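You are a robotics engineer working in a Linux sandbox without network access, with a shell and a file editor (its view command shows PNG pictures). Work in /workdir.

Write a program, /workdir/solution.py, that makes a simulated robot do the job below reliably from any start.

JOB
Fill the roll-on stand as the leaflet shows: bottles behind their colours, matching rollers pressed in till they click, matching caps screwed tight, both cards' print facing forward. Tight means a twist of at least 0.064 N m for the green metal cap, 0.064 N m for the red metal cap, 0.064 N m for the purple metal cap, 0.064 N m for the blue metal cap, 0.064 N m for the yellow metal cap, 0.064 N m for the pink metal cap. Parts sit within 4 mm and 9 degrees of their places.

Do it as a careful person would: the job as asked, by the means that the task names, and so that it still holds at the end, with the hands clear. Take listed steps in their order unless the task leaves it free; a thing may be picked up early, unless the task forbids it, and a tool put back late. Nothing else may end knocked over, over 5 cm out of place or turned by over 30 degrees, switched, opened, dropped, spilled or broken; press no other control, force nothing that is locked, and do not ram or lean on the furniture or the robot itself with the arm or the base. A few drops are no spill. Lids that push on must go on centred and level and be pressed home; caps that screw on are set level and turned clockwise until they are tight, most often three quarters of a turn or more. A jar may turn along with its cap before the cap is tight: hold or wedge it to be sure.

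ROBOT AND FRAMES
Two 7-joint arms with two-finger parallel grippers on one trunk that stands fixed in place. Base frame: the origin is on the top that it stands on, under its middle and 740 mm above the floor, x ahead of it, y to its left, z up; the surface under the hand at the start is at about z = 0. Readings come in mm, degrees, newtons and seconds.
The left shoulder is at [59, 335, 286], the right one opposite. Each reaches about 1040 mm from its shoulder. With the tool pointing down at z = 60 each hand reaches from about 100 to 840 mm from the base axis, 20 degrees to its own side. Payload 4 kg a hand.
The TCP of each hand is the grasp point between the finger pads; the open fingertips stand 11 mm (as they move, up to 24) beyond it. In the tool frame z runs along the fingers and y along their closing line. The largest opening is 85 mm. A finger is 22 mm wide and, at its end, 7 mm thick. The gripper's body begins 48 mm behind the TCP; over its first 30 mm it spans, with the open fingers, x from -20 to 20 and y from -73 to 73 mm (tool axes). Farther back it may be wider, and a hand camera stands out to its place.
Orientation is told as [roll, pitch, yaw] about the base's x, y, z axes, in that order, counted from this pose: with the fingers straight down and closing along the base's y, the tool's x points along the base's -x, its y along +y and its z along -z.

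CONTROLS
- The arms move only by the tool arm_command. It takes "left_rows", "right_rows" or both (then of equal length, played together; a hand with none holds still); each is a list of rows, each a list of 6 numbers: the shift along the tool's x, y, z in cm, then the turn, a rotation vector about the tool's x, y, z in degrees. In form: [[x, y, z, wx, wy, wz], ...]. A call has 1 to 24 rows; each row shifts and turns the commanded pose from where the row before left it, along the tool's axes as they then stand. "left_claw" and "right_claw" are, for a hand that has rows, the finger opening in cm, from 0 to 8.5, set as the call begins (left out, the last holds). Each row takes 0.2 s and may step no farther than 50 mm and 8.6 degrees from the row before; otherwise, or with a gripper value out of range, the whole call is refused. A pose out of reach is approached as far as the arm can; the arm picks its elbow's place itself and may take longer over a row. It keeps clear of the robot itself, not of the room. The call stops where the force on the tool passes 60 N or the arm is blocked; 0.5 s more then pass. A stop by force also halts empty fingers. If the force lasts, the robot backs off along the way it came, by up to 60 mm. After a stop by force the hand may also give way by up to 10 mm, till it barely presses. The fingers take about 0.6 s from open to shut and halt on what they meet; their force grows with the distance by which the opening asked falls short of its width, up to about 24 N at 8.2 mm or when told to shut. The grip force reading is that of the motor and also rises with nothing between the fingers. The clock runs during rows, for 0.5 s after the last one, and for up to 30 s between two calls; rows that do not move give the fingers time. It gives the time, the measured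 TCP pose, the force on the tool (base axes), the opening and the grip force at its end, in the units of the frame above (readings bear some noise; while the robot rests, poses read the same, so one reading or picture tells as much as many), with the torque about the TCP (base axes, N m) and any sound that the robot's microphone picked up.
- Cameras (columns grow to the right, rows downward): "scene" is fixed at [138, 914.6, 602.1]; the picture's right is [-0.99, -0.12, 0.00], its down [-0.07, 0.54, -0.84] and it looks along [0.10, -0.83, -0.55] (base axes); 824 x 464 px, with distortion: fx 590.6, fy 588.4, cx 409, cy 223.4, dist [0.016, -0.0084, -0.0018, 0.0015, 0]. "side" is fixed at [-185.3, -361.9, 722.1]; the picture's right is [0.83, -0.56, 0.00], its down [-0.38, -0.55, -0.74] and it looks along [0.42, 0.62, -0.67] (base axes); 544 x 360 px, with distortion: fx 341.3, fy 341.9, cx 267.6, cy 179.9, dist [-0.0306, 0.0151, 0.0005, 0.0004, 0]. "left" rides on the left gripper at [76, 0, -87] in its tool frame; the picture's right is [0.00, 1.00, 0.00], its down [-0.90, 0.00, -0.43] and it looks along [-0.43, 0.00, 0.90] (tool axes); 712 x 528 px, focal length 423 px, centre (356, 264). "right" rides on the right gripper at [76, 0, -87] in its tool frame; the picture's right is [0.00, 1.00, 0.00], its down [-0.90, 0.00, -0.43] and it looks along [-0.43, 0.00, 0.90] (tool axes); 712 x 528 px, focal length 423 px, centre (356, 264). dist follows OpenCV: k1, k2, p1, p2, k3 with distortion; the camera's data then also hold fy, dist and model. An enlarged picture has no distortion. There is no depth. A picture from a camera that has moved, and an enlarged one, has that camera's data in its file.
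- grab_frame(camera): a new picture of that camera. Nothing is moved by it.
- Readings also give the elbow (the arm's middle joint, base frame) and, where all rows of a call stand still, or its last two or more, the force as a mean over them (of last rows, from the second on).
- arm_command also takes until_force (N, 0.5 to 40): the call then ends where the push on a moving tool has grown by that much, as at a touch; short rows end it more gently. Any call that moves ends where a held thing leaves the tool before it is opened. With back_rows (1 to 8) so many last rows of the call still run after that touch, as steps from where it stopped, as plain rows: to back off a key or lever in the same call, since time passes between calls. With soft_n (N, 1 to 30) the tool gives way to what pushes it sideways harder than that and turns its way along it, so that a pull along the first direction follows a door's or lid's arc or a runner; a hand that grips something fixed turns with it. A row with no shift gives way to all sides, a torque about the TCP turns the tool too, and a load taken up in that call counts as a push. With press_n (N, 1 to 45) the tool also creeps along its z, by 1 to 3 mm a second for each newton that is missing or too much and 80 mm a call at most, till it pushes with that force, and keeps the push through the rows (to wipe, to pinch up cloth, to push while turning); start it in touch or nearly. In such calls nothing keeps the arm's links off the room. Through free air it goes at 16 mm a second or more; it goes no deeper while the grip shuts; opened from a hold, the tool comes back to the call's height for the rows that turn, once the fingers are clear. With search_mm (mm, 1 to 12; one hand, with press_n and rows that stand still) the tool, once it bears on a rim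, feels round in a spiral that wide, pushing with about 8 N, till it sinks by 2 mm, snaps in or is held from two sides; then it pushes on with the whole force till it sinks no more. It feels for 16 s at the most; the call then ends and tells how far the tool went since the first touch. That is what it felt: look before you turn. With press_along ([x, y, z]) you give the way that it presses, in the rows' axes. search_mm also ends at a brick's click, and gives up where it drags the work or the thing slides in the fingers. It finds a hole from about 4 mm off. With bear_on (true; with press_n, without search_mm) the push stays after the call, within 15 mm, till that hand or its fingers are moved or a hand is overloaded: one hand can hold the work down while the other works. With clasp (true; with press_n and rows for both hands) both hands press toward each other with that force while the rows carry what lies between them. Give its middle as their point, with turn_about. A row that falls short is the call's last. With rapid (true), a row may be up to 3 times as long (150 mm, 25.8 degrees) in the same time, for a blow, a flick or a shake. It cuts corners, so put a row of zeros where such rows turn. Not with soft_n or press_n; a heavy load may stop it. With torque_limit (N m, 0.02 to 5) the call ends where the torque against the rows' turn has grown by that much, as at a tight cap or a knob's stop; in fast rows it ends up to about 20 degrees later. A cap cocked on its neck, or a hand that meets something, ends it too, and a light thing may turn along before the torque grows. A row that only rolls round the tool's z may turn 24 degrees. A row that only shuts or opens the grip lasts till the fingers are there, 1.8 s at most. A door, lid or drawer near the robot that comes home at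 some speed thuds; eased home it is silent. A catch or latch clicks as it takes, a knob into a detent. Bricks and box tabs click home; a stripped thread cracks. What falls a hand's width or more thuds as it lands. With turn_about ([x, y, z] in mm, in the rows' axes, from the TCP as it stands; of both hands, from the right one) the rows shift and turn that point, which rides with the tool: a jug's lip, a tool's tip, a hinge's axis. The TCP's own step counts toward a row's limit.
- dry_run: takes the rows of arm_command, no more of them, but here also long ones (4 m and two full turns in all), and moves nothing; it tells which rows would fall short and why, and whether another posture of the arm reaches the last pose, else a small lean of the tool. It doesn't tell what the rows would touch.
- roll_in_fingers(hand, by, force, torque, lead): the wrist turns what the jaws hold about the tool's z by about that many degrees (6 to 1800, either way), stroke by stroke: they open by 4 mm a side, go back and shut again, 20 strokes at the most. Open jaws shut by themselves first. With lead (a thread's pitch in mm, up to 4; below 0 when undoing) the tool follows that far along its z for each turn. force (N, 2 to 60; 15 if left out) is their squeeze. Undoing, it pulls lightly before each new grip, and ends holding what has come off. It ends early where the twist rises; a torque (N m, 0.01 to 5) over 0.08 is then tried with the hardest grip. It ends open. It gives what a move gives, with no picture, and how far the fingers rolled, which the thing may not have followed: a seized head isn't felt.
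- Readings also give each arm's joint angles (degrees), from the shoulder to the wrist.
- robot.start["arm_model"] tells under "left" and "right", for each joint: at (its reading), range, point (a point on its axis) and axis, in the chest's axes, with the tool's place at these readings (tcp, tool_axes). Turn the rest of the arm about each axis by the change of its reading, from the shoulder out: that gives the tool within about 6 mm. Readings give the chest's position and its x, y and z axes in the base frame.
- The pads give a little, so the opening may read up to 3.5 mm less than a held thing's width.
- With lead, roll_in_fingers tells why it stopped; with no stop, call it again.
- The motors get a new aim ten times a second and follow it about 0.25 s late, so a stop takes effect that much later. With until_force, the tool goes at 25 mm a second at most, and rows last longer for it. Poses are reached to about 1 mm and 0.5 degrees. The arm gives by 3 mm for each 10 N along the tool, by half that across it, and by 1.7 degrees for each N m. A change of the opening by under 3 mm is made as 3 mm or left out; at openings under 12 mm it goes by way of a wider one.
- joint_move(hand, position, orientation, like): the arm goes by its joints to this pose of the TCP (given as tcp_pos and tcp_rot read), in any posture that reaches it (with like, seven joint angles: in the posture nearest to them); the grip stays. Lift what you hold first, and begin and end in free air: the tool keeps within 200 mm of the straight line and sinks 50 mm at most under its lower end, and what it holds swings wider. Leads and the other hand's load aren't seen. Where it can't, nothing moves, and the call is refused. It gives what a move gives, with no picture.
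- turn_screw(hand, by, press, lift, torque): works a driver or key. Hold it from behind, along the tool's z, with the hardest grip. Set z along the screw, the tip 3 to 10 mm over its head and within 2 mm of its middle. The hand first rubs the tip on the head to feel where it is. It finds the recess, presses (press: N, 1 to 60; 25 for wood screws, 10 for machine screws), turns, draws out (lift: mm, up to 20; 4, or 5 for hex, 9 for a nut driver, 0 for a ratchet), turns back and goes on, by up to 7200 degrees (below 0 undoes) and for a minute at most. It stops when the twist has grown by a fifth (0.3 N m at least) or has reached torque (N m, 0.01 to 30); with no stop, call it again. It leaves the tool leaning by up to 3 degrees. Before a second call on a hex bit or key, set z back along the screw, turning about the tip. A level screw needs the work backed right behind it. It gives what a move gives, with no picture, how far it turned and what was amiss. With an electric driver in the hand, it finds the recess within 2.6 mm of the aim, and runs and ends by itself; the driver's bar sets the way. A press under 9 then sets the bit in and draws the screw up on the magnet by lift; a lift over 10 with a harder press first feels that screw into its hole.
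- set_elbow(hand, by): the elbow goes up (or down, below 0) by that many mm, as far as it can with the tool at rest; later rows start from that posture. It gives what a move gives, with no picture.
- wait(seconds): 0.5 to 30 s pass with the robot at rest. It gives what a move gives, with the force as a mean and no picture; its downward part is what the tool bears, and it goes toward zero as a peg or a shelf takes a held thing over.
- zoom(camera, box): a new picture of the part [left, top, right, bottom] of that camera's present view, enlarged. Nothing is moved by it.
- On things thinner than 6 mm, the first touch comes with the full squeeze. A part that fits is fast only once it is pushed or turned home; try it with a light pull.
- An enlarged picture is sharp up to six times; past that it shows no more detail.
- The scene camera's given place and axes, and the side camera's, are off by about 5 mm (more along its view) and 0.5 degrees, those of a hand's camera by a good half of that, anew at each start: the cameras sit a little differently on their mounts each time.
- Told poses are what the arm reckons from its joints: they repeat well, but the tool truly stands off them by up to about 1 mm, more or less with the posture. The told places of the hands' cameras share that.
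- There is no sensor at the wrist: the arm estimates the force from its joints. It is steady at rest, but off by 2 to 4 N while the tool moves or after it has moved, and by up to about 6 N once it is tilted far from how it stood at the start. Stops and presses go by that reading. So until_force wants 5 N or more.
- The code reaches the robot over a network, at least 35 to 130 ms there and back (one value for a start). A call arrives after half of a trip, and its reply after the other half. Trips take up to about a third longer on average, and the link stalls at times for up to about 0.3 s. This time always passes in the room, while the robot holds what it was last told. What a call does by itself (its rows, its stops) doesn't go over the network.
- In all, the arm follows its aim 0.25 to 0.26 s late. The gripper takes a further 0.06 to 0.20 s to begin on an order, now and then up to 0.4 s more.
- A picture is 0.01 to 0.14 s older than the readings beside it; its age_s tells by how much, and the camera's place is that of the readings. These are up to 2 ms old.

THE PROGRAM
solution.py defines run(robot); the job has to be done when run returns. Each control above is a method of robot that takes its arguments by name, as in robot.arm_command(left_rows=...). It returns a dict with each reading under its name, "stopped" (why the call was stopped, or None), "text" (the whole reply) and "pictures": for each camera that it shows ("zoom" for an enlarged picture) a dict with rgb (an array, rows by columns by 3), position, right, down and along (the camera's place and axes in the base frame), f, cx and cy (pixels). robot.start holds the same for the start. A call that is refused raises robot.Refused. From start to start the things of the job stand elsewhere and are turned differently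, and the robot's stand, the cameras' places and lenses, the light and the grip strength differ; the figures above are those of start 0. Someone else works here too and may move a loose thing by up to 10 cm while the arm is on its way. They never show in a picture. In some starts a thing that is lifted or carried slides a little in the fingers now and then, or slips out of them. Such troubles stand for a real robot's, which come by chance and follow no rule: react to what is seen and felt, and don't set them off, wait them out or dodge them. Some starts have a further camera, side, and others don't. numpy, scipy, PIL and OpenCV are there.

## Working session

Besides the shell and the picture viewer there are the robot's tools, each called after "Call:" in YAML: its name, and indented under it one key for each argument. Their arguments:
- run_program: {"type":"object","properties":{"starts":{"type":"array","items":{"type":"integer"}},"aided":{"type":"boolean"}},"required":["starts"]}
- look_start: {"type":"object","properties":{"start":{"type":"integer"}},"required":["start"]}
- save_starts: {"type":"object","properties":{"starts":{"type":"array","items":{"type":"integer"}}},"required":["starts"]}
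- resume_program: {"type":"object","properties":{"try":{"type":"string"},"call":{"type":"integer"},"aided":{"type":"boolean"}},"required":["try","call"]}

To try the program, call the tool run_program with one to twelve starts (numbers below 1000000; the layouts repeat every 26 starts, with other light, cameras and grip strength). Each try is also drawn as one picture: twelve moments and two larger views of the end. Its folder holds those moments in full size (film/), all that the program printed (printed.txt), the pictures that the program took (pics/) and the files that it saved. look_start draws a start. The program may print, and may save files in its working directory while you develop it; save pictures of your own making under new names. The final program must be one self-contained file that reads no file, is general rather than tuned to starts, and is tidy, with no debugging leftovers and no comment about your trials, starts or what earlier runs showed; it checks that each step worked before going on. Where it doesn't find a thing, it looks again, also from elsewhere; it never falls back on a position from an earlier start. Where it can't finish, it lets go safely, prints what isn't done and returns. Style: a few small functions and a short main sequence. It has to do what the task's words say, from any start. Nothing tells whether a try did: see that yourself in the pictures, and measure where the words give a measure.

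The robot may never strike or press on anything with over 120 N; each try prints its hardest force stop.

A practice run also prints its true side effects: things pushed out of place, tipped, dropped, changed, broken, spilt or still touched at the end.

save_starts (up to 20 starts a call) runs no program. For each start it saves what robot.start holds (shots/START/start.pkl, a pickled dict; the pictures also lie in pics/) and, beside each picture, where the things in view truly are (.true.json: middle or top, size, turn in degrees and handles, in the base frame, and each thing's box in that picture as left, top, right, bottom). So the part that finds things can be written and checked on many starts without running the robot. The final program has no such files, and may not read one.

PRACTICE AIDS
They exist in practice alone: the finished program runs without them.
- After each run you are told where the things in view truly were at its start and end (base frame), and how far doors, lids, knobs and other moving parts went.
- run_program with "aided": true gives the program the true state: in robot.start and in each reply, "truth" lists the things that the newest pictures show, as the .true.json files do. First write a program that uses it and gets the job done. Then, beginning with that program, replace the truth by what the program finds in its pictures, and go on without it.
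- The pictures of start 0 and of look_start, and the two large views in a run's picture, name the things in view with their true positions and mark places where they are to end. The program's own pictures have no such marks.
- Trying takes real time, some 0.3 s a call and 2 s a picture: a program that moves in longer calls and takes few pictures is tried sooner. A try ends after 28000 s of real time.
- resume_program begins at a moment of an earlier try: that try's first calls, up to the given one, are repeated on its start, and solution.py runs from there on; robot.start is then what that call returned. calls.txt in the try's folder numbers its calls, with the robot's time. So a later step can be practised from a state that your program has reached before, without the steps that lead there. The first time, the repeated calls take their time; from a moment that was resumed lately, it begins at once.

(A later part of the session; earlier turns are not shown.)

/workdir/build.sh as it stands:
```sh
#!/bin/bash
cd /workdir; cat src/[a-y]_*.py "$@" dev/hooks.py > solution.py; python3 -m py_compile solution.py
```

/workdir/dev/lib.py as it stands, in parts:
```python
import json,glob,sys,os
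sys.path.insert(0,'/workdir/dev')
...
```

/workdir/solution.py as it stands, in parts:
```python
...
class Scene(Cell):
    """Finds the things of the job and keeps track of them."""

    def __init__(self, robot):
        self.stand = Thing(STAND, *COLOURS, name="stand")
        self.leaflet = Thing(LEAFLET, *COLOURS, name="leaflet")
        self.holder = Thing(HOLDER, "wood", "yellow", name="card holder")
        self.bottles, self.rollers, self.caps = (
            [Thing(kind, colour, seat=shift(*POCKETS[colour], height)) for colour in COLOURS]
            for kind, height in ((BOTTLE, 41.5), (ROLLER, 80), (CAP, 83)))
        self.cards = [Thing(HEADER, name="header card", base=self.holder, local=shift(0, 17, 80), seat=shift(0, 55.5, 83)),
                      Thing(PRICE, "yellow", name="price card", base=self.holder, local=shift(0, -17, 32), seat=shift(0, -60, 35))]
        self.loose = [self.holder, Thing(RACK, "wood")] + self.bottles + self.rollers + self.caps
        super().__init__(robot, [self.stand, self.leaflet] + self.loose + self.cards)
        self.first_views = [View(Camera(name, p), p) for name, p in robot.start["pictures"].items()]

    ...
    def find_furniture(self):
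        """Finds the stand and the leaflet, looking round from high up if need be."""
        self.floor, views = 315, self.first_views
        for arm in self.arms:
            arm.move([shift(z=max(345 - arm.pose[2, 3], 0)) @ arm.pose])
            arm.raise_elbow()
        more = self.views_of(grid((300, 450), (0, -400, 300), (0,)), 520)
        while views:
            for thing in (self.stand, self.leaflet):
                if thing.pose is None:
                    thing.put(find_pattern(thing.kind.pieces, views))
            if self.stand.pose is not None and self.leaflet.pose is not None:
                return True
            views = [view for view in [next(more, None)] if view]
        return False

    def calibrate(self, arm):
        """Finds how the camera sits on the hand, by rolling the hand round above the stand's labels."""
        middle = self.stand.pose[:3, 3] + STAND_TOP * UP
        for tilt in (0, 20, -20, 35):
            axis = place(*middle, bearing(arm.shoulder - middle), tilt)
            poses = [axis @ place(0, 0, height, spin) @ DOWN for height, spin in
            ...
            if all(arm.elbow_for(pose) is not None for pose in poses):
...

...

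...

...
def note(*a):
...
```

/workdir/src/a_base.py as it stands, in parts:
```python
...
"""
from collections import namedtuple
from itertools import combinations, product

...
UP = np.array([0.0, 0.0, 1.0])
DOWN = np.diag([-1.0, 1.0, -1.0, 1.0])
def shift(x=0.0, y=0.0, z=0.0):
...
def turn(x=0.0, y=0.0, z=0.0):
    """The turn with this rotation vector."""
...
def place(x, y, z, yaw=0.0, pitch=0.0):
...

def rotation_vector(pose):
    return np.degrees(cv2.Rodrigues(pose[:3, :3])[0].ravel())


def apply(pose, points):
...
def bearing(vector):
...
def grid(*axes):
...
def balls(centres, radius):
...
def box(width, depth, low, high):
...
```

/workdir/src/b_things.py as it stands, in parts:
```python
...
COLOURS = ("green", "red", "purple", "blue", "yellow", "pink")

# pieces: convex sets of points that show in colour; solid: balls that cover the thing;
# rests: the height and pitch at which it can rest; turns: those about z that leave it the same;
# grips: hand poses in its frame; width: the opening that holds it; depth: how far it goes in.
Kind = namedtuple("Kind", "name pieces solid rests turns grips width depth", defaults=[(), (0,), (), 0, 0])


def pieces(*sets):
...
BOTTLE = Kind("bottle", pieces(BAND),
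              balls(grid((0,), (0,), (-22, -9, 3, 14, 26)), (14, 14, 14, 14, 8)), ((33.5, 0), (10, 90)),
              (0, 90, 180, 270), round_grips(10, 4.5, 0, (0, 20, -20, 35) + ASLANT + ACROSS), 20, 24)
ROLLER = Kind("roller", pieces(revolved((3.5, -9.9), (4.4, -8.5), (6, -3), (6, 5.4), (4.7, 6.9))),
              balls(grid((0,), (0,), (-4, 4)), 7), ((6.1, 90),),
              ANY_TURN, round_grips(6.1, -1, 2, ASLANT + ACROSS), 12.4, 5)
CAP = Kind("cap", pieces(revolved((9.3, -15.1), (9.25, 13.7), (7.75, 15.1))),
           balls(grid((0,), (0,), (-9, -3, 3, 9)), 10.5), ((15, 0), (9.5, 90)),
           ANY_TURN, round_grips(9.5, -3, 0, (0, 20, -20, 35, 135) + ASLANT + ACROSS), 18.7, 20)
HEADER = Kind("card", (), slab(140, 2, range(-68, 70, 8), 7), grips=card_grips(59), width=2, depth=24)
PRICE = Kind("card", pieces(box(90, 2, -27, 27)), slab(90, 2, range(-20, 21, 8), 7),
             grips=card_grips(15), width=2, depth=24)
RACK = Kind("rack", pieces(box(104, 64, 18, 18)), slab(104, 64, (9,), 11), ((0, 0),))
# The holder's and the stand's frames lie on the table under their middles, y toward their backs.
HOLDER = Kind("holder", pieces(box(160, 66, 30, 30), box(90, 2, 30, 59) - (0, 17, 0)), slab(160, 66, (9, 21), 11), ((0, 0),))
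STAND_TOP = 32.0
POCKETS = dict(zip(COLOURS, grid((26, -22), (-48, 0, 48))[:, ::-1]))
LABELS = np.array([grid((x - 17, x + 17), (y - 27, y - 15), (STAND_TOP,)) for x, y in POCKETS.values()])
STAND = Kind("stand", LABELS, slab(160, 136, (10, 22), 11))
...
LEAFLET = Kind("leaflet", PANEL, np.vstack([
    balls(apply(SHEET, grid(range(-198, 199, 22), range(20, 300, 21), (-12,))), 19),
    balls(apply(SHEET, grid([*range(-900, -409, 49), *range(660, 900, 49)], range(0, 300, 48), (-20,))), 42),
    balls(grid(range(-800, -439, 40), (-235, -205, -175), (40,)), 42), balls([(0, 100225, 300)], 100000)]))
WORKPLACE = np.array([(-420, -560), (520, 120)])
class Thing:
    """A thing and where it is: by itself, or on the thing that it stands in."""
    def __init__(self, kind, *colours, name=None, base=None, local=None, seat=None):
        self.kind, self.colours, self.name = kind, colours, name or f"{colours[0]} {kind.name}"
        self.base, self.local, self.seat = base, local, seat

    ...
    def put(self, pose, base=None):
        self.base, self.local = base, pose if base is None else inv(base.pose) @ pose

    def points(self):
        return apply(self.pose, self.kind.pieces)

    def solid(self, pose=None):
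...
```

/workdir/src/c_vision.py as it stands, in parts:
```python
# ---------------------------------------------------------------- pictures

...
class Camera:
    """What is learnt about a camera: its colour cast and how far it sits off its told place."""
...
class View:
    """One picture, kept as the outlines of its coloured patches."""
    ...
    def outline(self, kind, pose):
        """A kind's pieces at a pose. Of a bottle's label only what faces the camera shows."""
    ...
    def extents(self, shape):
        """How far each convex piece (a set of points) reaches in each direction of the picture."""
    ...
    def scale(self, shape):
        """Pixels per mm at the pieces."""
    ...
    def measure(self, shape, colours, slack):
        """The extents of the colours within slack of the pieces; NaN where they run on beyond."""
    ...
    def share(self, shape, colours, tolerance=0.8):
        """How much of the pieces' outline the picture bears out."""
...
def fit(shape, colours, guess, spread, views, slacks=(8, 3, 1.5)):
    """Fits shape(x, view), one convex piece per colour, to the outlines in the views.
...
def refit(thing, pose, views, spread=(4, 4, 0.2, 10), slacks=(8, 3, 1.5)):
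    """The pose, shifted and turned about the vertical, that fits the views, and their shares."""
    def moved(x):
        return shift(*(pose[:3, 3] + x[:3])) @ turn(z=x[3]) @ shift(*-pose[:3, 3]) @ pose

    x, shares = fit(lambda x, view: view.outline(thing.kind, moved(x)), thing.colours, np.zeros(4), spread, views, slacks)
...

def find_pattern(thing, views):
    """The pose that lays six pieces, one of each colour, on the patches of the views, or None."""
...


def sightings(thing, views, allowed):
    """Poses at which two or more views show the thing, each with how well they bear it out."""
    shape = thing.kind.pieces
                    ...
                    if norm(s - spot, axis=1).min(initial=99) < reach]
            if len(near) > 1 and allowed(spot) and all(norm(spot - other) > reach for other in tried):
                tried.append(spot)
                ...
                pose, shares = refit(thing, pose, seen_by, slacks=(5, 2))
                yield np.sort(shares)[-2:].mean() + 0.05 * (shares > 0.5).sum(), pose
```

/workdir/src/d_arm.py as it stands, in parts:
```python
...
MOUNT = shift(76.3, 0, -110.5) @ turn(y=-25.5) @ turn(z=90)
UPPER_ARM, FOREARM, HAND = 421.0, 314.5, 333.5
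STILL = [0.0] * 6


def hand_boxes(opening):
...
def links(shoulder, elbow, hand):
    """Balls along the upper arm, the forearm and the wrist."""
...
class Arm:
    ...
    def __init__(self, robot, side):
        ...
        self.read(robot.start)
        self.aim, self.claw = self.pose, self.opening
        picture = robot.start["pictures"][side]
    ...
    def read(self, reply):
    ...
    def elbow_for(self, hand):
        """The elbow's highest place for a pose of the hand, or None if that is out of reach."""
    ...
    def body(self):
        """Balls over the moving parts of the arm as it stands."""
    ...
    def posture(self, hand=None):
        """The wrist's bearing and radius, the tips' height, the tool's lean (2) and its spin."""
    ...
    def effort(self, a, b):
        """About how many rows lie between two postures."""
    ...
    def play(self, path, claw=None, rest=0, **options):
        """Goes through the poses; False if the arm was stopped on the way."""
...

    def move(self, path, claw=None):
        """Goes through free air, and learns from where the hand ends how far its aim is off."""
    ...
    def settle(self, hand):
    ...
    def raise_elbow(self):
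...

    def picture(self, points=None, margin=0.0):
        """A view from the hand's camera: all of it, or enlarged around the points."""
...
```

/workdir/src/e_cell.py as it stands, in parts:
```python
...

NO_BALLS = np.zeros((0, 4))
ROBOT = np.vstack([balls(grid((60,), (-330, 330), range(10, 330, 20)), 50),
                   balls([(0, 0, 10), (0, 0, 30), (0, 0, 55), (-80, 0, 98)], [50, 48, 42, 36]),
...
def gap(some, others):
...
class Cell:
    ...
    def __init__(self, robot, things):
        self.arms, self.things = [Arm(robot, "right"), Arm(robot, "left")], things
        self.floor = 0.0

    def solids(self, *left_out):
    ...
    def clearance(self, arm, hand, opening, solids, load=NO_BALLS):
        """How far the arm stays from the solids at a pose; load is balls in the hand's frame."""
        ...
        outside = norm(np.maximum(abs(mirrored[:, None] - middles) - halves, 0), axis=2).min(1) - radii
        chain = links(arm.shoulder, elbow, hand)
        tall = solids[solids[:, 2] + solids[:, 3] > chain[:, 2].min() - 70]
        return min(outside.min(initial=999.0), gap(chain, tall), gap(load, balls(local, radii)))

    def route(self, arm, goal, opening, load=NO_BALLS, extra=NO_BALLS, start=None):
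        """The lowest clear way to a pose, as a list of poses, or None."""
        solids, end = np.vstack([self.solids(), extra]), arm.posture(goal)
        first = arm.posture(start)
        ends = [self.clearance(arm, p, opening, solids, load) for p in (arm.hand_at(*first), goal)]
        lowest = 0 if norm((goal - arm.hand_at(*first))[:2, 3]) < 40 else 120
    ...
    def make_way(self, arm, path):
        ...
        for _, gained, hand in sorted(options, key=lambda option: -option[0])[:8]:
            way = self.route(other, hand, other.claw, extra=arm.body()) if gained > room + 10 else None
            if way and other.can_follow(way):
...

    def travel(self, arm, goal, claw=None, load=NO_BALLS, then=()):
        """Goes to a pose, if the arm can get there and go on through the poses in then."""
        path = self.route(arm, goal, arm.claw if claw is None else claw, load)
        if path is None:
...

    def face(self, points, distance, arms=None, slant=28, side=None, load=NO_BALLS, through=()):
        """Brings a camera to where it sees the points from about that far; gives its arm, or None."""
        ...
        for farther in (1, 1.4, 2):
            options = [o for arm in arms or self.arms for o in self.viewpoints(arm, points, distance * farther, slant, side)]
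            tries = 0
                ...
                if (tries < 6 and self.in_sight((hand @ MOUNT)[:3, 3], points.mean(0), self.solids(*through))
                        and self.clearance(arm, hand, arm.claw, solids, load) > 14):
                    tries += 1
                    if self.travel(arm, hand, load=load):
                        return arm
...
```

View /workdir/dev/v.png

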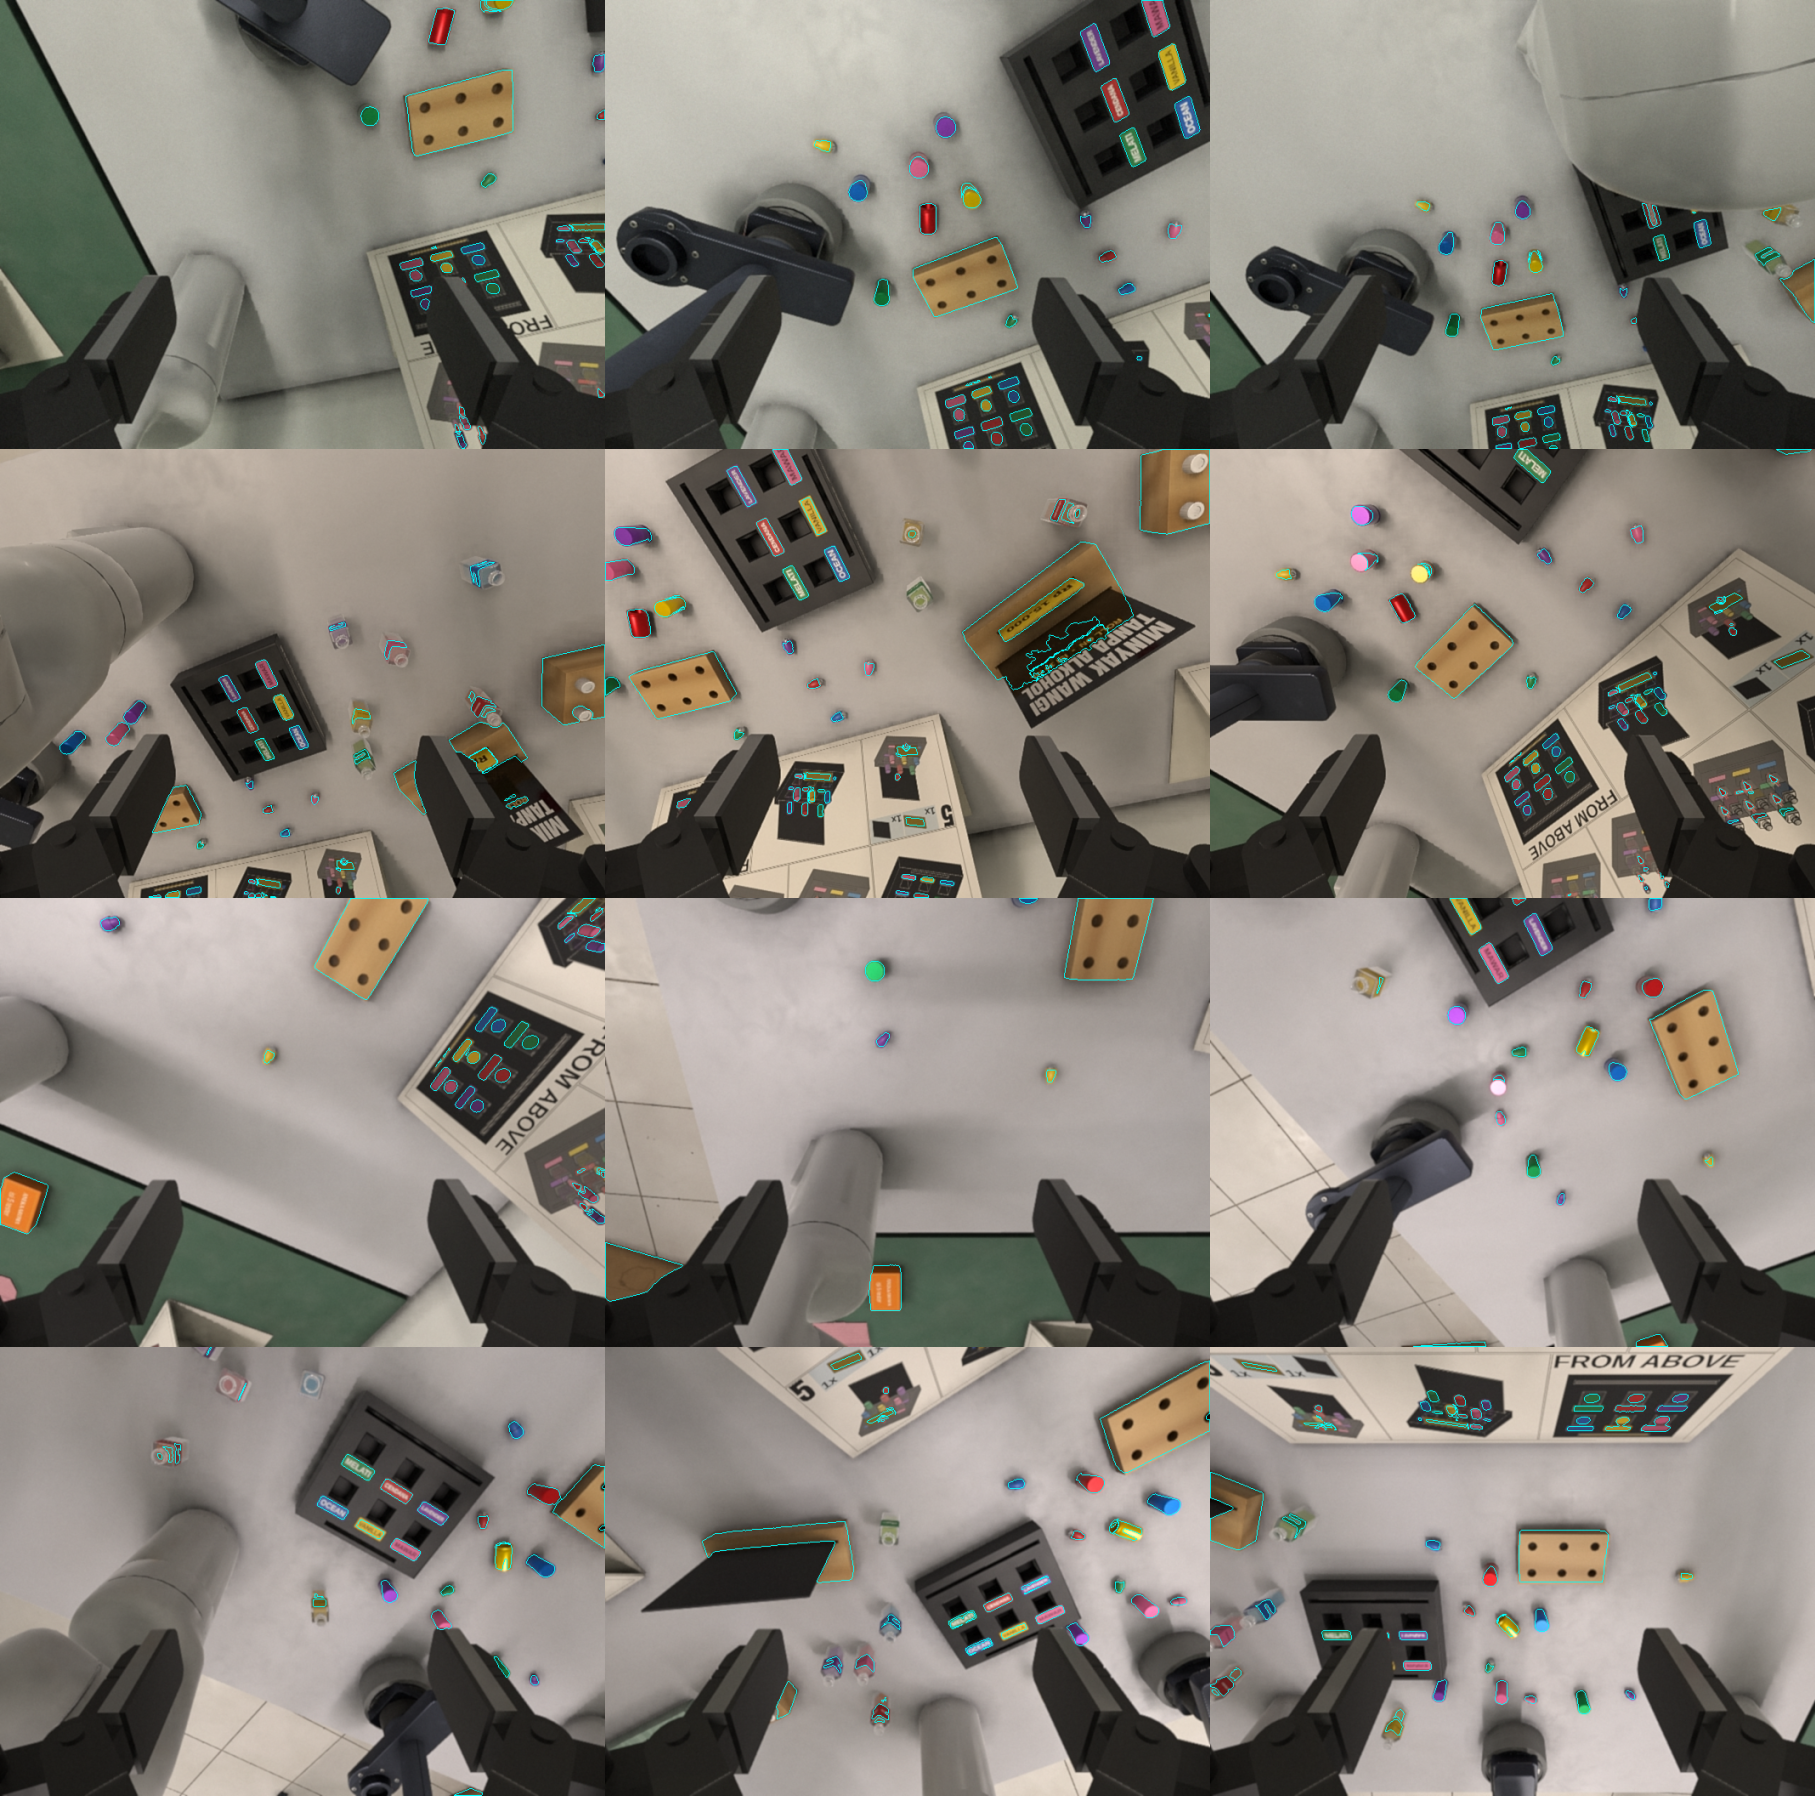

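```bash
cd /workdir; python3 - <<'E'
s=open('src/b_things.py').read()
s=s.replace("pieces(box(160, 66, 30, 30), box(90, 2, 30, 59) - (0, 17, 0))","pieces(box(90, 2, 30, 59) - (0, 17, 0), box(160, 66, 0, 30))")
open('src/b_things.py','w').write(s)

s=open('src/a_base.py').read()
s=s.replace('''def rotation_vector(''','''def above(pose, height):
    return shift(z=height) @ pose


def nudged(pose, by, turned):
    """The pose shifted, and turned about its own origin, along the axes that it is given in."""
    return shift(*(pose[:3, 3] + by)) @ turned @ shift(*-pose[:3, 3]) @ pose


def rotation_vector(''')
open('src/a_base.py','w').write(s)

s=open('src/c_vision.py').read()
s=s.replace('''        return shift(*(pose[:3, 3] + x[:3])) @ turn(z=x[3]) @ shift(*-pose[:3, 3]) @ pose
''','''        return nudged(pose, x[:3], turn(z=x[3]))
''')
s=s.replace('''"""Poses at which two or more views show the thing, each with how well they bear it out."""''','''"""Poses at which the views show the thing, each with a score that takes two views to pass 0.6."""''')
s=s.replace("if len(near) > 1 and allowed(spot)","if allowed(spot)")
s=s.replace("yield np.sort(shares)[-2:].mean() + 0.05 * (shares > 0.5).sum(), pose","yield np.sort(shares)[-2:].sum() / 2 + 0.03 * (shares > 0.6).sum(), pose")
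s=s.replace('''def find_pattern(''','''def right_way_round(thing, pose, view):
    """A lying part's pose, end for end if the finer shape of its outline is better met so."""
    def misfit(pose):
        shape = view.outline(thing.kind, pose)
        off = (view.extents(shape) - view.measure(shape, thing.colours, 2)) / view.scale(shape)
        return np.minimum(abs(np.nan_to_num(off, nan=1)), 1).mean()

    fits = [refit(thing, pose @ turn(y=a), [view], (4, 4, 0.3, 10), (6, 2, 1)) for a in (0, 180)]
    note('ends', [round(misfit(f[0]), 2) for f in fits])
    return min(fits, key=lambda f: misfit(f[0]))


def find_pattern(''')
open('src/c_vision.py','w').write(s)

s=open('src/d_arm.py').read()
a=s.index('    def picture(')
s=s[:a]+'''    def zoom(self, low, high):
        picture = self.robot.zoom(camera=self.side, box=np.rint([*low, *high]).astype(int).tolist())["pictures"]["zoom"]
        self.slip = 0.85 * self.slip + 0.15 * (picture["position"] - (self.pose @ MOUNT)[:3, 3])
        return picture

    def picture(self, points, margin):
        """A view from the hand's camera, enlarged around the points."""
        local = apply(inv(self.pose @ MOUNT), np.reshape(points, (-1, 3)))
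        size, pixels = self.camera.size, local[:, :2] / local[:, 2:] * self.camera.f
        span = np.ptp(pixels, axis=0) + 2 * margin * self.camera.f / local[:, 2].mean()
        half = size / 2 * np.clip((span / size).max(), 1 / 6, 1)
        middle = np.clip((pixels.min(0) + pixels.max(0) + size) / 2, half, size - half)
        return View(self.camera, self.zoom(middle - half, middle + half), self.slip)

    def panorama(self):
        """All that the hand's camera sees, put together from four enlarged quarters."""
        half = self.camera.size // 2
        quarters = [[self.zoom(half * (i, j), half * (i + 1, j + 1)) for i in (0, 1)] for j in (0, 1)]
        whole = np.vstack([np.hstack([quarter["rgb"] for quarter in row]) for row in quarters])
        return View(self.camera, dict(quarters[0][0], rgb=whole), self.slip)


'''
s=s.replace('''    def move(self, path, claw=None):''','''    def grip(self, claw):
        self.play([self.aim], claw, rest=1)

    def move(self, path, claw=None):''')
open('src/d_arm.py','w').write(s)

s=open('src/e_cell.py').read()
s=s.replace('''    def route(self, arm, goal, opening, load=NO_BALLS, extra=NO_BALLS, start=None):''','''    def route(self, arm, goal, opening, solids, load=NO_BALLS, start=None):''')
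s=s.replace('''        solids, end = np.vstack([self.solids(), extra]), arm.posture(goal)
        first = arm.posture(start)
''','''        first, end = arm.posture(start), arm.posture(goal)
''')
s=s.replace("other.claw, extra=arm.body())","other.claw, np.vstack([self.solids(), arm.body()]), other.load)")
s=s.replace("def travel(self, arm, goal, claw=None, load=NO_BALLS, then=()):","def travel(self, arm, goal, claw=None, then=()):").replace("arm.claw if claw is None else claw, load)","max(arm.claw, arm.opening) if claw is None else claw, self.solids(), arm.load)")
s=s.replace("side=None, load=NO_BALLS, through=()):","side=None, through=()):").replace("arm.claw, solids, load) > 14","max(arm.claw, arm.opening), solids, arm.load) > 14").replace("self.travel(arm, hand, load=load)","self.travel(arm, hand)")
s=s.replace("NO_BALLS = np.zeros((0, 4))\n","").replace("for arm in arms or self.arms for","for arm in arms or self.ready for").replace("        self.floor = 0.0\n","        self.ready, self.floor = self.arms, 0.0\n")
open('src/e_cell.py','w').write(s)
s=open('src/d_arm.py').read()
s=s.replace("STILL = [0.0] * 6\n","STILL = [0.0] * 6\nNO_BALLS = np.zeros((0, 4))\n").replace("self.aim, self.claw = self.pose, self.opening","self.aim, self.claw, self.load = self.pose, self.opening, NO_BALLS")
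open('src/d_arm.py','w').write(s)
E
cat > src/f_scene.py <<'E'
# ---------------------------------------------------------------- finding the things

# Spots of the workplace in the leaflet's frame, each with the side from which it is looked at.
OVERVIEW = [(270, -130, -90), (20, -130, -90), (-230, -110, -90), (-230, -300, 60), (20, -330, 90), (270, -320, 120)]
CLOSER = [(x, y, side + x / 3) for side in (0, 180) for x, y in grid(range(-300, 401, 175), (-90, -340))]


class Scene(Cell):
    """Finds the things of the job and keeps track of them."""

    def __init__(self, robot):
        self.stand = Thing(STAND, *COLOURS, name="stand")
        self.leaflet = Thing(LEAFLET, *COLOURS, name="leaflet")
        self.holder = Thing(HOLDER, "yellow", "wood", name="card holder")
        self.bottles, self.rollers, self.caps = (
            [Thing(kind, colour, seat=shift(*POCKETS[colour], height)) for colour in COLOURS]
            for kind, height in ((BOTTLE, 41.5), (ROLLER, 80), (CAP, 83)))
        self.cards = [Thing(HEADER, name="header card", base=self.holder, local=shift(0, 17, 80), seat=shift(0, 55.5, 83)),
                      Thing(PRICE, "yellow", name="price card", base=self.holder, local=shift(0, -17, 32), seat=shift(0, -60, 35))]
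        self.loose = [self.holder, Thing(RACK, "wood")] + self.bottles + self.rollers + self.caps
        super().__init__(robot, [self.stand, self.leaflet] + self.loose + self.cards)
        self.first_views = [View(Camera(name, p), p) for name, p in robot.start["pictures"].items()]

    def may_lie_at(self, spot):
        """Whether a spot is in the workplace, and neither under the leaflet nor on the stand."""
        bench, stand = (apply(inv(thing.pose), (*spot, 0))[:2] for thing in (self.leaflet, self.stand))
        inside = (WORKPLACE[0] < bench).all() and (bench < WORKPLACE[1]).all()
        return inside and (bench[1] < 0 or abs(bench[0]) > 210) and (abs(stand) > (80, 68)).any()

    def views_of(self, spots, distance):
        for x, y, side in spots:
            arm = self.face((x, y, 0), distance, slant=40, side=side)
            if arm:
                yield arm.panorama()

    def on_bench(self, spots):
        pose = self.leaflet.pose
        return [(*apply(pose, (x, y, 0))[:2], side + bearing(pose[:3, 0])) for x, y, side in spots]

    def find_furniture(self):
        """Finds the stand and the leaflet, looking round from high up if need be."""
        self.floor, views = 315, self.first_views
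        for arm in self.arms:
            arm.move([above(arm.pose, max(345 - arm.pose[2, 3], 0))])
            arm.raise_elbow()
        more = self.views_of(grid((300, 450), (0, -400, 300), (180,)), 600)
        while views:
            for thing in (self.stand, self.leaflet):
                if thing.pose is None:
                    thing.put(find_pattern(thing, views))
            if self.stand.pose is not None and self.leaflet.pose is not None:
                return True
            views = list(islice(more, 1))
        return False

    def calibrate(self, arm):
        """Finds how the camera sits on the hand, by rolling the hand round above the stand's labels."""
        middle = self.stand.pose[:3, 3] + STAND_TOP * UP
        for tilt in (0, 20, -20, 35):
            axis = place(*middle, bearing(arm.shoulder - middle), tilt)
            poses = [axis @ place(0, 0, height, spin) @ DOWN for height, spin in
                     ((180, -110), (180, 0), (180, 110), (85, 110), (85, 0), (85, -110))]
            if all(arm.elbow_for(pose) is not None for pose in poses):
                break
        views = [arm.picture(self.stand.points(), 12) for pose in poses if self.travel(arm, pose)]
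        stand = find_pattern(self.stand, views[-1:])
        if len(views) < 4 or stand is None:
            return False

        def shape(x, view):
            sag = x[9:].reshape(-1, 3)[views.index(view)]
            remount = view.pose @ inv(shift(*x[3:6]) @ turn(*x[6:9])) @ inv(view.pose)
            return apply(remount @ shift(*sag) @ stand @ place(x[0], x[1], 0, x[2]), LABELS)

        spread = [9, 9, 9, 3, 3, 3, 0.5, 0.5, 0.5] + [0.15] * 3 * len(views)
        x, shares = fit(shape, COLOURS, np.zeros(len(spread)), spread, views, (14, 6, 3, 1.5))
        note('calibrate', arm.side, x[:9].round(2).tolist(), x[9:].round(1).tolist(), shares.round(2).tolist())
        self.stand.put(stand @ place(x[0], x[1], 0, x[2]))
        if shares.min() > 0.4:
            arm.camera.offset = arm.camera.offset @ shift(*x[3:6]) @ turn(*x[6:9])
        return shares.min() > 0.4

    def locate(self, thing, views, more):
        """Finds a thing in the views; looks closer at what might be it, and takes more views."""
        checked = []
        while True:
            found = sorted(sightings(thing, views, self.may_lie_at), key=lambda f: -f[0])
            note('locate', thing.name, [(round(float(s), 2), p[:2, 3].round().tolist()) for s, p in found[:3]])
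            if found and found[0][0] > (0.6 if len(thing.colours) > 1 else 0.75):
                thing.put(found[0][1])
                return True
            doubtful = [pose for score, pose in found if score > 0.25 and len(checked) < 6
                        and sum(norm(pose[:2, 3] - spot) < 25 for spot in checked) < 2]
            if doubtful:
                pose = doubtful[0]
                checked.append(pose[:2, 3])
                side = bearing(-pose[:3, 1]) + 60 * (len(checked) % 2) - 30
                arm = self.face(apply(pose, thing.kind.pieces), 280, slant=36, side=side, through=[self.holder] + self.cards)
                views += [arm.picture(apply(pose, thing.kind.pieces), 40)] if arm else []
            elif fresh := list(islice(more, 1)):
                views += fresh
            else:
                return False

    def survey(self):
        if not self.find_furniture():
            return False
        self.floor = 175
        views = list(self.views_of(self.on_bench(OVERVIEW), 450))
        for thing in (self.stand, self.leaflet):
            pose = find_pattern(thing, views)
            if pose is not None:
                thing.put(refit(thing, pose, views)[0])
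        more = self.views_of(self.on_bench(CLOSER), 360)
        self.locate(self.holder, views, more)
        self.floor = 75
        self.ready = [arm for arm in self.arms if self.calibrate(arm) or self.calibrate(arm)]
        for thing in self.loose[1:] if self.ready else ():
            self.locate(thing, views, more)
        self.floor = 0
        return bool(self.ready)

    def look_for(self, thing, spot):
        """Finds a thing anew: first round the spot where it was last, then all over the workplace."""
        thing.put(None)
        self.floor, side = 75, bearing(-self.leaflet.pose[:3, 1])
        more = chain(self.views_of([(*spot[:2], side + a) for a in (40, -60, 160)], 330),
                     self.views_of(self.on_bench(OVERVIEW + CLOSER), 400))
        if thing is self.stand:
            poses = (find_pattern(thing, [view]) for view in more)
            thing.put(next((pose for pose in poses if pose is not None), None))
        else:
            self.locate(thing, list(islice(more, 2)), more)
        self.floor = 0
        return thing.pose is not None

    def check(self, arm, thing):
        """Takes a thing's exact place from where the camera is; False if it isn't about there."""
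        view = arm.picture(thing.points(), 14)
        lying = abs(thing.pose[2, 2]) < 0.5 and thing.kind is not BOTTLE
        pose, (share,) = right_way_round(thing, thing.pose, view) if lying else refit(thing, thing.pose, [view])
        note('check', thing.name, pose[:3, 3], (pose - thing.pose)[:3, 3], rotation_vector(pose @ inv(thing.pose)), round(share, 2))
        if share > 0.5:
            thing.put(pose)
        return share > 0.5

    def inspect(self, thing):
        """Has a close look at a thing, and looks for it if it has gone."""
        for _ in range(3):
            if thing.pose is not None:
                side = bearing(-thing.pose[:3, 1]) if thing is self.holder else None
                slant = 32 if thing.kind in (BOTTLE, HOLDER) else 12
                arm = self.face(thing.points(), 240, slant=slant, side=side, through=[thing] + self.cards * (thing is self.holder))
                if arm is None or self.check(arm, thing):
                    return True
            if not self.look_for(thing, thing.last_seen):
                return False
        return False

    def check_stand(self, arm):
        """Takes the stand's exact place from its labels and bottles; False if it isn't about there."""
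        pose = above(self.stand.pose, -self.stand.pose[2, 3])
        bottles = [bottle for bottle in self.bottles if bottle.base is self.stand]
        view = arm.picture(self.stand.points(), 16)

        def shape(x, view):
            stand = nudged(pose, x[:3], turn(z=x[3]))
            return pieces(*apply(stand, LABELS), *(view.outline(BOTTLE, stand @ b.local)[0] for b in bottles))

        colours = COLOURS + tuple(bottle.colours[0] for bottle in bottles)
        x, (share,) = fit(shape, colours, np.zeros(4), (1.5, 1.5, 0.4, 1.5), [view], (5, 2, 1))
        note('stand', x, round(share, 2))
        if share > 0.25:
            self.stand.put(nudged(pose, x[:3], turn(z=x[3])))
        return share > 0.25


E
cat > src/g_job.py <<'E'
# ---------------------------------------------------------------- picking and placing

HOVER = 45.0
HOPS = [(0, 0), (1, 0), (-1, 0), (0, 1), (0, -1), (2, 0), (-2, 0), (1, 1), (-1, -1), (1, -1), (-1, 1), (3, 0), (-3, 0)]


class Handler(Scene):
    """Takes things up and sets them down."""

    def cost_at(self, arm, hand, opening, solids):
        """How awkward it is to come straight down to a pose and work there; infinite if it can't be."""
        if abs(hand[2, 1]) > 0.2 or hand[2, 2] > -0.5 or arm.elbow_for(hand) is None:
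            return np.inf
        _, radius, _, *lean, spin = arm.posture(hand)
        room = abs(spin) < 165 and min(self.clearance(arm, above(hand, h), opening, solids) for h in (0, 20, HOVER))
        return 60 / room + max(abs(spin) - 120, 0) / 2 + max(radius - 620, 0) / 5 + norm(lean) / 6 if room > 1.5 else np.inf

    def stances(self, arm, thing, grip, poses, spare):
        """The hand poses that hold the thing by a grip at one of the poses, each with its cost."""
        stacked = [t for t in self.things if t.base is self.stand and t.colours == thing.colours and thing.kind in (ROLLER, CAP)]
        solids = self.solids(thing, *stacked)
        hands = [pose @ turn(z=a) @ grip for pose in poses for a in thing.kind.turns]
        costs = [self.cost_at(arm, hand, thing.kind.width + spare, solids) for hand in hands]
        return [(cost, hand) for cost, hand in zip(costs, hands) if cost < np.inf]

    def plans(self, thing, goals):
        """Ways to take the thing and bring it to one of the goals, the best first."""
        plans = []
        for arm, grip in product(self.ready, thing.kind.grips):
            picks = self.stances(arm, thing, grip, [thing.pose], 14)
            puts = self.stances(arm, thing, grip, goals, 9) if picks else []
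            now, ways = arm.posture(), []
            for (a, pick, first), (b, put, second) in product(*([(c, h, arm.posture(h)) for c, h in s] for s in (picks, puts))):
                ways.append((a + b + (arm.effort(now, first) + arm.effort(first, second)) / 3, arm, pick, put))
            plans += sorted(ways, key=lambda plan: plan[0])[:40:13]
        return sorted(plans, key=lambda plan: plan[0])

    def resting_places(self, thing):
        """Free places on the table from which the thing can be brought to its seat, the nearest first."""
        useful = [(arm, grip) for arm, grip in product(self.ready, thing.kind.grips)
                  if self.stances(arm, thing, grip, [self.seat(thing)], 9)]
        spots, solids = apply(self.leaflet.pose, grid(range(-300, 401, 35), range(-480, -40, 35), (10,))), self.solids(thing)
        spots = sorted((s for s in spots if gap(balls([s], 0), solids) > 42), key=lambda s: norm(s - thing.last_seen))
        poses = (place(x, y, height, yaw, pitch) for x, y, _ in spots
                 for (height, pitch), yaw in product(thing.kind.rests, range(0, 360, 45)) if pitch or not yaw)
        good = (p for p in poses if any(cost < 22 for arm, grip in useful for cost, _ in self.stances(arm, thing, grip, [p], 14)))
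        return list(islice(good, 30))

    def seat(self, thing):
        """Where the thing is to go: a roller and a cap go where their bottle has come to stand."""
        if thing.kind in (ROLLER, CAP):
            bottle = self.bottles[COLOURS.index(thing.colours[0])]
            return self.stand.pose @ shift(*bottle.local[:2, 3], thing.seat[2, 3])
        return self.stand.pose @ thing.seat

    def approach(self, thing, goals):
        """Brings a hand over the thing, such that it can go on to one of the goals."""
        for cost, arm, pick, put in self.plans(thing, goals)[:12]:
            hover, load = above(pick, HOVER), thing.solid(inv(pick) @ thing.pose)
            onward = self.route(arm, above(put, HOVER), thing.kind.width, self.solids(thing), load, hover)
            if onward and self.travel(arm, hover, thing.kind.width + 14, [pick, hover] + onward + [put]):
                note('plan', thing.name, arm.side, round(cost), arm.posture(pick), arm.posture(put))
                return arm, inv(thing.pose) @ pick
        return None, None

    def take(self, arm, thing, grip):
        """Grips the thing from where the hand hovers and lifts it; gives its pose in the hand, or None."""
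        planned = thing.pose
        if not self.check(arm, thing.base or thing) or norm(rotation_vector(inv(planned) @ thing.pose)) > 25:
            return None
        pick = thing.pose @ grip
        if self.cost_at(arm, pick, thing.kind.width + 12, self.solids(thing)) == np.inf:
            return None
        if not (arm.move([above(pick, HOVER), above(pick, 12)]) and arm.move([pick])):
            return None
        arm.settle(pick)
        error = inv(arm.pose) @ pick
        arm.grip(0)
        held = shift(error[0, 3], 0, error[2, 3]) @ turn(y=rotation_vector(error)[1]) @ inv(grip)
        note('took', thing.name, error[:3, 3], rotation_vector(error), arm.opening)
        if not holds(arm, thing):
            arm.grip(thing.kind.width + 14)
            arm.move([above(pick, HOVER)])
            return None
        thing.put(None)
        arm.load = thing.solid(held)
        arm.move([above(pick, HOVER)])
        return held

    def in_hand(self, arm, thing, held):
        """The thing's pose in the hand, taken anew from a picture if it has slid in the fingers."""
        if not thing.colours:
            return held
        view = arm.picture(apply(arm.pose @ held, thing.kind.pieces), 14)

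        def slid(x):
            return nudged(held, (x[0], 0, x[1]), turn(y=x[2]))

        x, (share,) = fit(lambda x, view: view.outline(thing.kind, arm.pose @ slid(x)), thing.colours,
                          np.zeros(3), (1, 1, 2), [view])
        note('in hand', thing.name, x, round(share, 2), round(view.share(view.outline(thing.kind, arm.pose @ held), thing.colours, 0.4), 2))
        return held

    def bring(self, arm, thing, held, goals):
        """Carries the thing over one of the goals; gives the turn that it has there, or None."""
        now = arm.posture()
        options = [(cost + arm.effort(now, arm.posture(hand)) / 3, hand, goal) for goal in goals
                   for cost, hand in self.stances(arm, thing, inv(held), [goal], 9)]
        for _, hand, goal in sorted(options, key=lambda option: option[0])[:8]:
            if not holds(arm, thing):
                break
            if self.travel(arm, above(hand, max(thing.kind.depth + 14, 25)), then=[hand]):
                return goal, inv(goal) @ hand @ held
        return None, None

    def lower(self, arm, hand, depth):
        """Feels its way down the last stretch to a pose; gives how far above it the hand is held up."""
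        arm.move([above(hand, depth + 4)])
        arm.settle(above(hand, depth + 4))
        free = arm.pose[2, 3] - arm.aim[2, 3]
        for height in np.r_[depth - 0.5:depth - 5:-2, depth - 7.5:0:-3.5, -0.5:-9:-2]:
            if height < arm.aim[2, 3] - hand[2, 3] - 0.9:
                if not arm.play([above(hand, height)]) or arm.pose[2, 3] - arm.aim[2, 3] - free > 1.7:
                    break
        note('lowered to', round(arm.pose[2, 3] - hand[2, 3], 1), 'aim', round(arm.aim[2, 3] - hand[2, 3], 1))
        return arm.pose[2, 3] - hand[2, 3]

    def let_go(self, arm, thing):
        arm.load = NO_BALLS
        arm.play([above(arm.aim, arm.pose[2, 3] - arm.aim[2, 3])], thing.kind.width + 9, rest=2)
        arm.move([above(arm.aim, HOVER)])

    def insert(self, arm, thing, held):
        """Carries the thing to its seat and sets it in, feeling round for the opening if need be."""
        for _ in range(3):
            goal, turned = self.bring(arm, thing, held, [self.seat(thing)])
            if goal is None:
                return False
            held = self.in_hand(arm, thing, held)
            if self.check_stand(arm):
                break
            if not self.look_for(self.stand, self.stand.last_seen):
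                return False
        else:
            return False
        hand = self.seat(thing) @ turned @ inv(held)
        across = np.cross(hand[:3, 1], UP)
        for x, y in HOPS:
            height = self.lower(arm, shift(*0.8 * (x * across + y * hand[:3, 1])) @ hand, thing.kind.depth)
            if not holds(arm, thing):
                return False
            if height < (3 if thing.kind in (ROLLER, CAP) else 10):
                thing.put(self.seat(thing), self.stand)
                self.let_go(arm, thing)
                return True
            arm.move([above(arm.aim, hand[2, 3] + thing.kind.depth + 4 - arm.aim[2, 3])])
        return False

    def set_down(self, arm, thing, held, goals):
        """Puts what the hand holds at one of the goals, or takes note that it has been lost."""
        goal, turned = self.bring(arm, thing, held, goals) if holds(arm, thing) else (None, None)
        if goal is not None:
            self.lower(arm, goal @ turned @ inv(held), 3)
        thing.last_seen = arm.pose[:3, 3]
        thing.put(goal)
        self.let_go(arm, thing)

    def deliver(self, thing):
        """Brings a thing to its seat, by way of a better place on the table if need be."""
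        for _ in range(8):
            if not self.inspect(thing.base or thing):
                return False
            goals = [self.seat(thing)]
            arm, grip = self.approach(thing, goals)
            direct = arm is not None
            if not direct:
                goals = self.resting_places(thing)
                arm, grip = self.approach(thing, goals)
            held = self.take(arm, thing, grip) if arm else None
            if held is not None:
                if direct and self.insert(arm, thing, held):
                    return True
                self.set_down(arm, thing, held, self.resting_places(thing) if direct else goals)
        return False


def holds(arm, thing):
    return abs(arm.opening - thing.kind.width) < min(thing.kind.width - 0.9, 3)


E
cat > src/h_steps.py <<'E'
# ---------------------------------------------------------------- pressing and screwing

PITCH = 2.0 / 360
PRESS = 6.5


class Job(Handler):
    """The steps of the job."""

    def swings(self, thing, height, opening):
        """Ways to work over a seated part: an arm, its tilt and a clear run of falling yaws."""
        x, y = self.seat(thing)[:2, 3]
        solids = self.solids(*(t for t in self.things if t.base is self.stand and t.colours == thing.colours))
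        found = []
        for arm, tilt in product(self.ready, (0, 10, -10, 20, -20)):
            yaws = bearing(arm.shoulder - (x, y, 0)) + np.arange(150, -151, -10)
            clear = [self.cost_at(arm, place(x, y, height, yaw, tilt) @ DOWN, opening, solids) < 40 for yaw in yaws]
            runs = [[yaw for yaw, _ in run] for ok, run in groupby(zip(yaws, clear), lambda pair: pair[1]) if ok]
            far = norm((arm.pose[:2, 3] - (x, y))) / 100
            found += [(len(run) - abs(tilt) - far, arm, tilt, run) for run in runs if len(run) > 4]
        return [way[1:] for way in sorted(found, key=lambda way: -way[0])]

    def over(self, thing, height, yaw, tilt):
        return above(shift(*self.seat(thing)[:2, 3]), height + self.stand.pose[2, 3]) @ place(0, 0, 0, yaw, tilt) @ DOWN

    def press(self, roller):
        """Presses a roller home with the shut fingertips."""
        for arm, tilt, yaws in self.swings(roller, 88, 0)[:6]:
            yaw = min(yaws[2:-2], key=lambda yaw: arm.effort(arm.posture(), arm.posture(self.over(roller, 90, yaw, tilt))))
            if self.travel(arm, self.over(roller, 115, yaw, tilt), 0, [self.over(roller, 75, yaw, tilt)]):
                if not self.check_stand(arm):
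                    self.look_for(self.stand, self.stand.last_seen)
                    continue
                hand = self.over(roller, 94, yaw, tilt)
                arm.move([hand])
                arm.play([hand], rest=9, press_n=21, press_along=(-UP @ hand[:3, :3]).round(3).tolist())
                clicked, height = "snap" in arm.text, arm.pose[2, 3] - self.stand.pose[2, 3]
                note('pressed', roller.name, clicked, round(height, 1))
                arm.play([above(hand, 30)])
                arm.aim = arm.pose
                if clicked or abs(height - 88) < 1:
                    roller.put(above(roller.pose, -2), self.stand)
                    return True
        return False

    def bear_down(self, arm):
        """Presses the held cap down; gives how far the aim then lies below the hand."""
        start, forces = arm.aim, []
        for depth in (1.5, 3.5):
            arm.play([above(start, -depth)], rest=2)
            forces.append(arm.push)
        return PRESS / np.clip(abs(forces[1] - forces[0]) / 2, 1.1, 3.3)

    def screw(self, cap):
        """Turns a cap clockwise, stroke by stroke, until the pressing fingers slip on it."""
        for arm, tilt, yaws in self.swings(cap, 80, 28)[:6]:
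            stroke = [self.over(cap, 80, yaw, tilt) for yaw in yaws]
            if self.travel(arm, above(stroke[0], 35), 28, stroke):
                break
        else:
            return False
        note('screw', cap.name, arm.side, tilt, len(yaws))
        turned, slips, depth = 0, 0, None
        while turned < 1500:
            if not self.check_stand(arm):
                return False
            hand = self.over(cap, 84 - min(turned, 720) * PITCH, yaws[0], tilt)
            arm.move([hand])
            arm.settle(hand)
            arm.grip(0)
            if not holds(arm, cap):
                self.let_go(arm, cap)
                return False
            depth = depth or self.bear_down(arm)
            arm.play([above(hand, -depth)], rest=1)
            note('depth', round(depth, 1))
            yaw = yaws[0]
            while yaw > yaws[-1] + 5 and slips < 2:
                step, height = min(max(660 - turned, 21), yaw - yaws[-1]), arm.pose[2, 3]
                start = above(arm.aim, height - depth - arm.aim[2, 3])
                arm.play([nudged(start, -a * PITCH * UP, turn(z=-a)) for a in np.linspace(0, step, int(step / 20) + 2)[1:]])
                turned, yaw = turned + step, yaw - step
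                sunk = height - step * PITCH - arm.pose[2, 3]
                slips = slips + 1 if sunk > min(0.9, depth / 3) else 0
                note('turned', turned, 'sunk', round(sunk, 1))
                if turned > 700:
                    self.check_stand(arm)
            arm.play([above(arm.aim, arm.pose[2, 3] - arm.aim[2, 3])])
            arm.grip(28)
            if slips >= 2:
                arm.move([above(arm.aim, HOVER)])
                cap.put(above(cap.pose, -4), self.stand)
                return True
            arm.move([self.over(cap, 88, a, tilt) for a in np.linspace(yaw, yaws[0], int((yaws[0] - yaw) / 20) + 2)])
        return False

    def measure_bottles(self):
        """Takes from two sides how each bottle stands in its pocket; gives those that aren't there."""
        views, bottles = [], [bottle for bottle in self.bottles if bottle.base is self.stand]
        for side in (55, 125):
            arm = self.face(self.stand.points(), 260, slant=25, side=bearing(self.stand.pose[:3, 0]) + side, through=self.things)
            if arm and self.check_stand(arm):
                view = arm.picture(self.stand.points(), 16)
                view.told = inv(self.stand.pose) @ view.told
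                views.append(view)
        for bottle in bottles if views else ():
            bottle.local, shares = refit(bottle, bottle.seat, views, (0.5, 0.5, 0.3, 2), (2.5, 1.2))
            note('bottle', bottle.name, (bottle.local - bottle.seat)[:3, 3], rotation_vector(bottle.local)[2].round(1), shares.round(2).tolist())


E
cat > dev/s3.py <<'E'
def run(robot):
    job=Job(robot)
    try:
        if not job.survey(): return
        import pickle
        pickle.dump(dict(poses={t.name:t.pose for t in job.things},off={a.side:a.camera.offset for a in job.arms},slip={a.side:a.slip for a in job.arms}),open('found.pkl','wb'))
        bad=[]
        def do(step,t):
            note('=====',step.__name__,t.name)
            if t.colours and any(t.colours[0] in b for b in bad) and t.kind is not PRICE: return
            if not step(t): bad.append(step.__name__+' '+t.name)
        for t in job.bottles: do(job.deliver,t)
        job.measure_bottles()
        for t in job.rollers: do(job.deliver,t)
        for t in job.rollers: do(job.press,t)
        for t in job.caps: do(job.deliver,t); do(job.screw,t)
        for t in job.cards: do(job.deliver,t)
        print('bad',bad)
        a=job.face(job.stand.points(),330,slant=45,side=bearing(-job.stand.pose[:3,1]),through=job.things)
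        if a: a.picture(job.stand.points(),70)
    except Exception:
        import traceback; print(traceback.format_exc()[-900:])
E
python3 - <<'E'
s=open('/workdir/src/a_base.py').read()
s=s.replace("from itertools import combinations, product","from itertools import chain, combinations, groupby, islice, product")
open('/workdir/src/a_base.py','w').write(s)
s=open('/workdir/src/b_things.py').read()
s=s.replace('''Kind = namedtuple("Kind", "name pieces solid rests turns grips width depth", defaults=[(), (0,), (), 0, 0])
''','''@dataclass(eq=False)
class Kind:
    name: str
    pieces: np.ndarray  # convex sets of points that show in colour
    solid: np.ndarray  # balls that cover it
    rests: tuple = ()  # the heights and pitches at which it can rest on the table
    turns: tuple = (0,)  # the turns about its z that leave it the same
    grips: list = ()  # hand poses in its frame
    width: float = 0  # the opening that holds it
    depth: float = 0  # how far it goes into or over its seat
''').replace('''# pieces: convex sets of points that show in colour; solid: balls that cover the thing;
# rests: the height and pitch at which it can rest; turns: those about z that leave it the same;
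# grips: hand poses in its frame; width: the opening that holds it; depth: how far it goes in.
''','\n')
s=s.replace("self.base, self.local, self.seat = base, local, seat","self.base, self.local, self.seat, self.last_seen = base, local, seat, np.array([300.0, 0, 0])")
s=s.replace('''inv(base.pose) @ pose
''','''inv(base.pose) @ pose
        if pose is not None:
            self.last_seen = pose[:3, 3]
''')
open('/workdir/src/b_things.py','w').write(s)
s=open('/workdir/src/a_base.py').read()
s=s.replace("from collections import namedtuple","from dataclasses import dataclass")
open('/workdir/src/a_base.py','w').write(s)
s=open('/workdir/src/e_cell.py').read()
s=s.replace("chain = links(","arm_balls = links(").replace("chain[:, 2]","arm_balls[:, 2]").replace("gap(chain,","gap(arm_balls,")
open('/workdir/src/e_cell.py','w').write(s)
E
sed -i 's/^import json,glob,sys,os/import json,glob,sys,os\ndef note(*a): pass/' dev/lib.py
./build.sh dev/s3.py; wc -l solution.py; python3 -m pyflakes solution.py 2>&1 | head
```

```text
1191 solution.py
python3.13: No module named pyflakes
```

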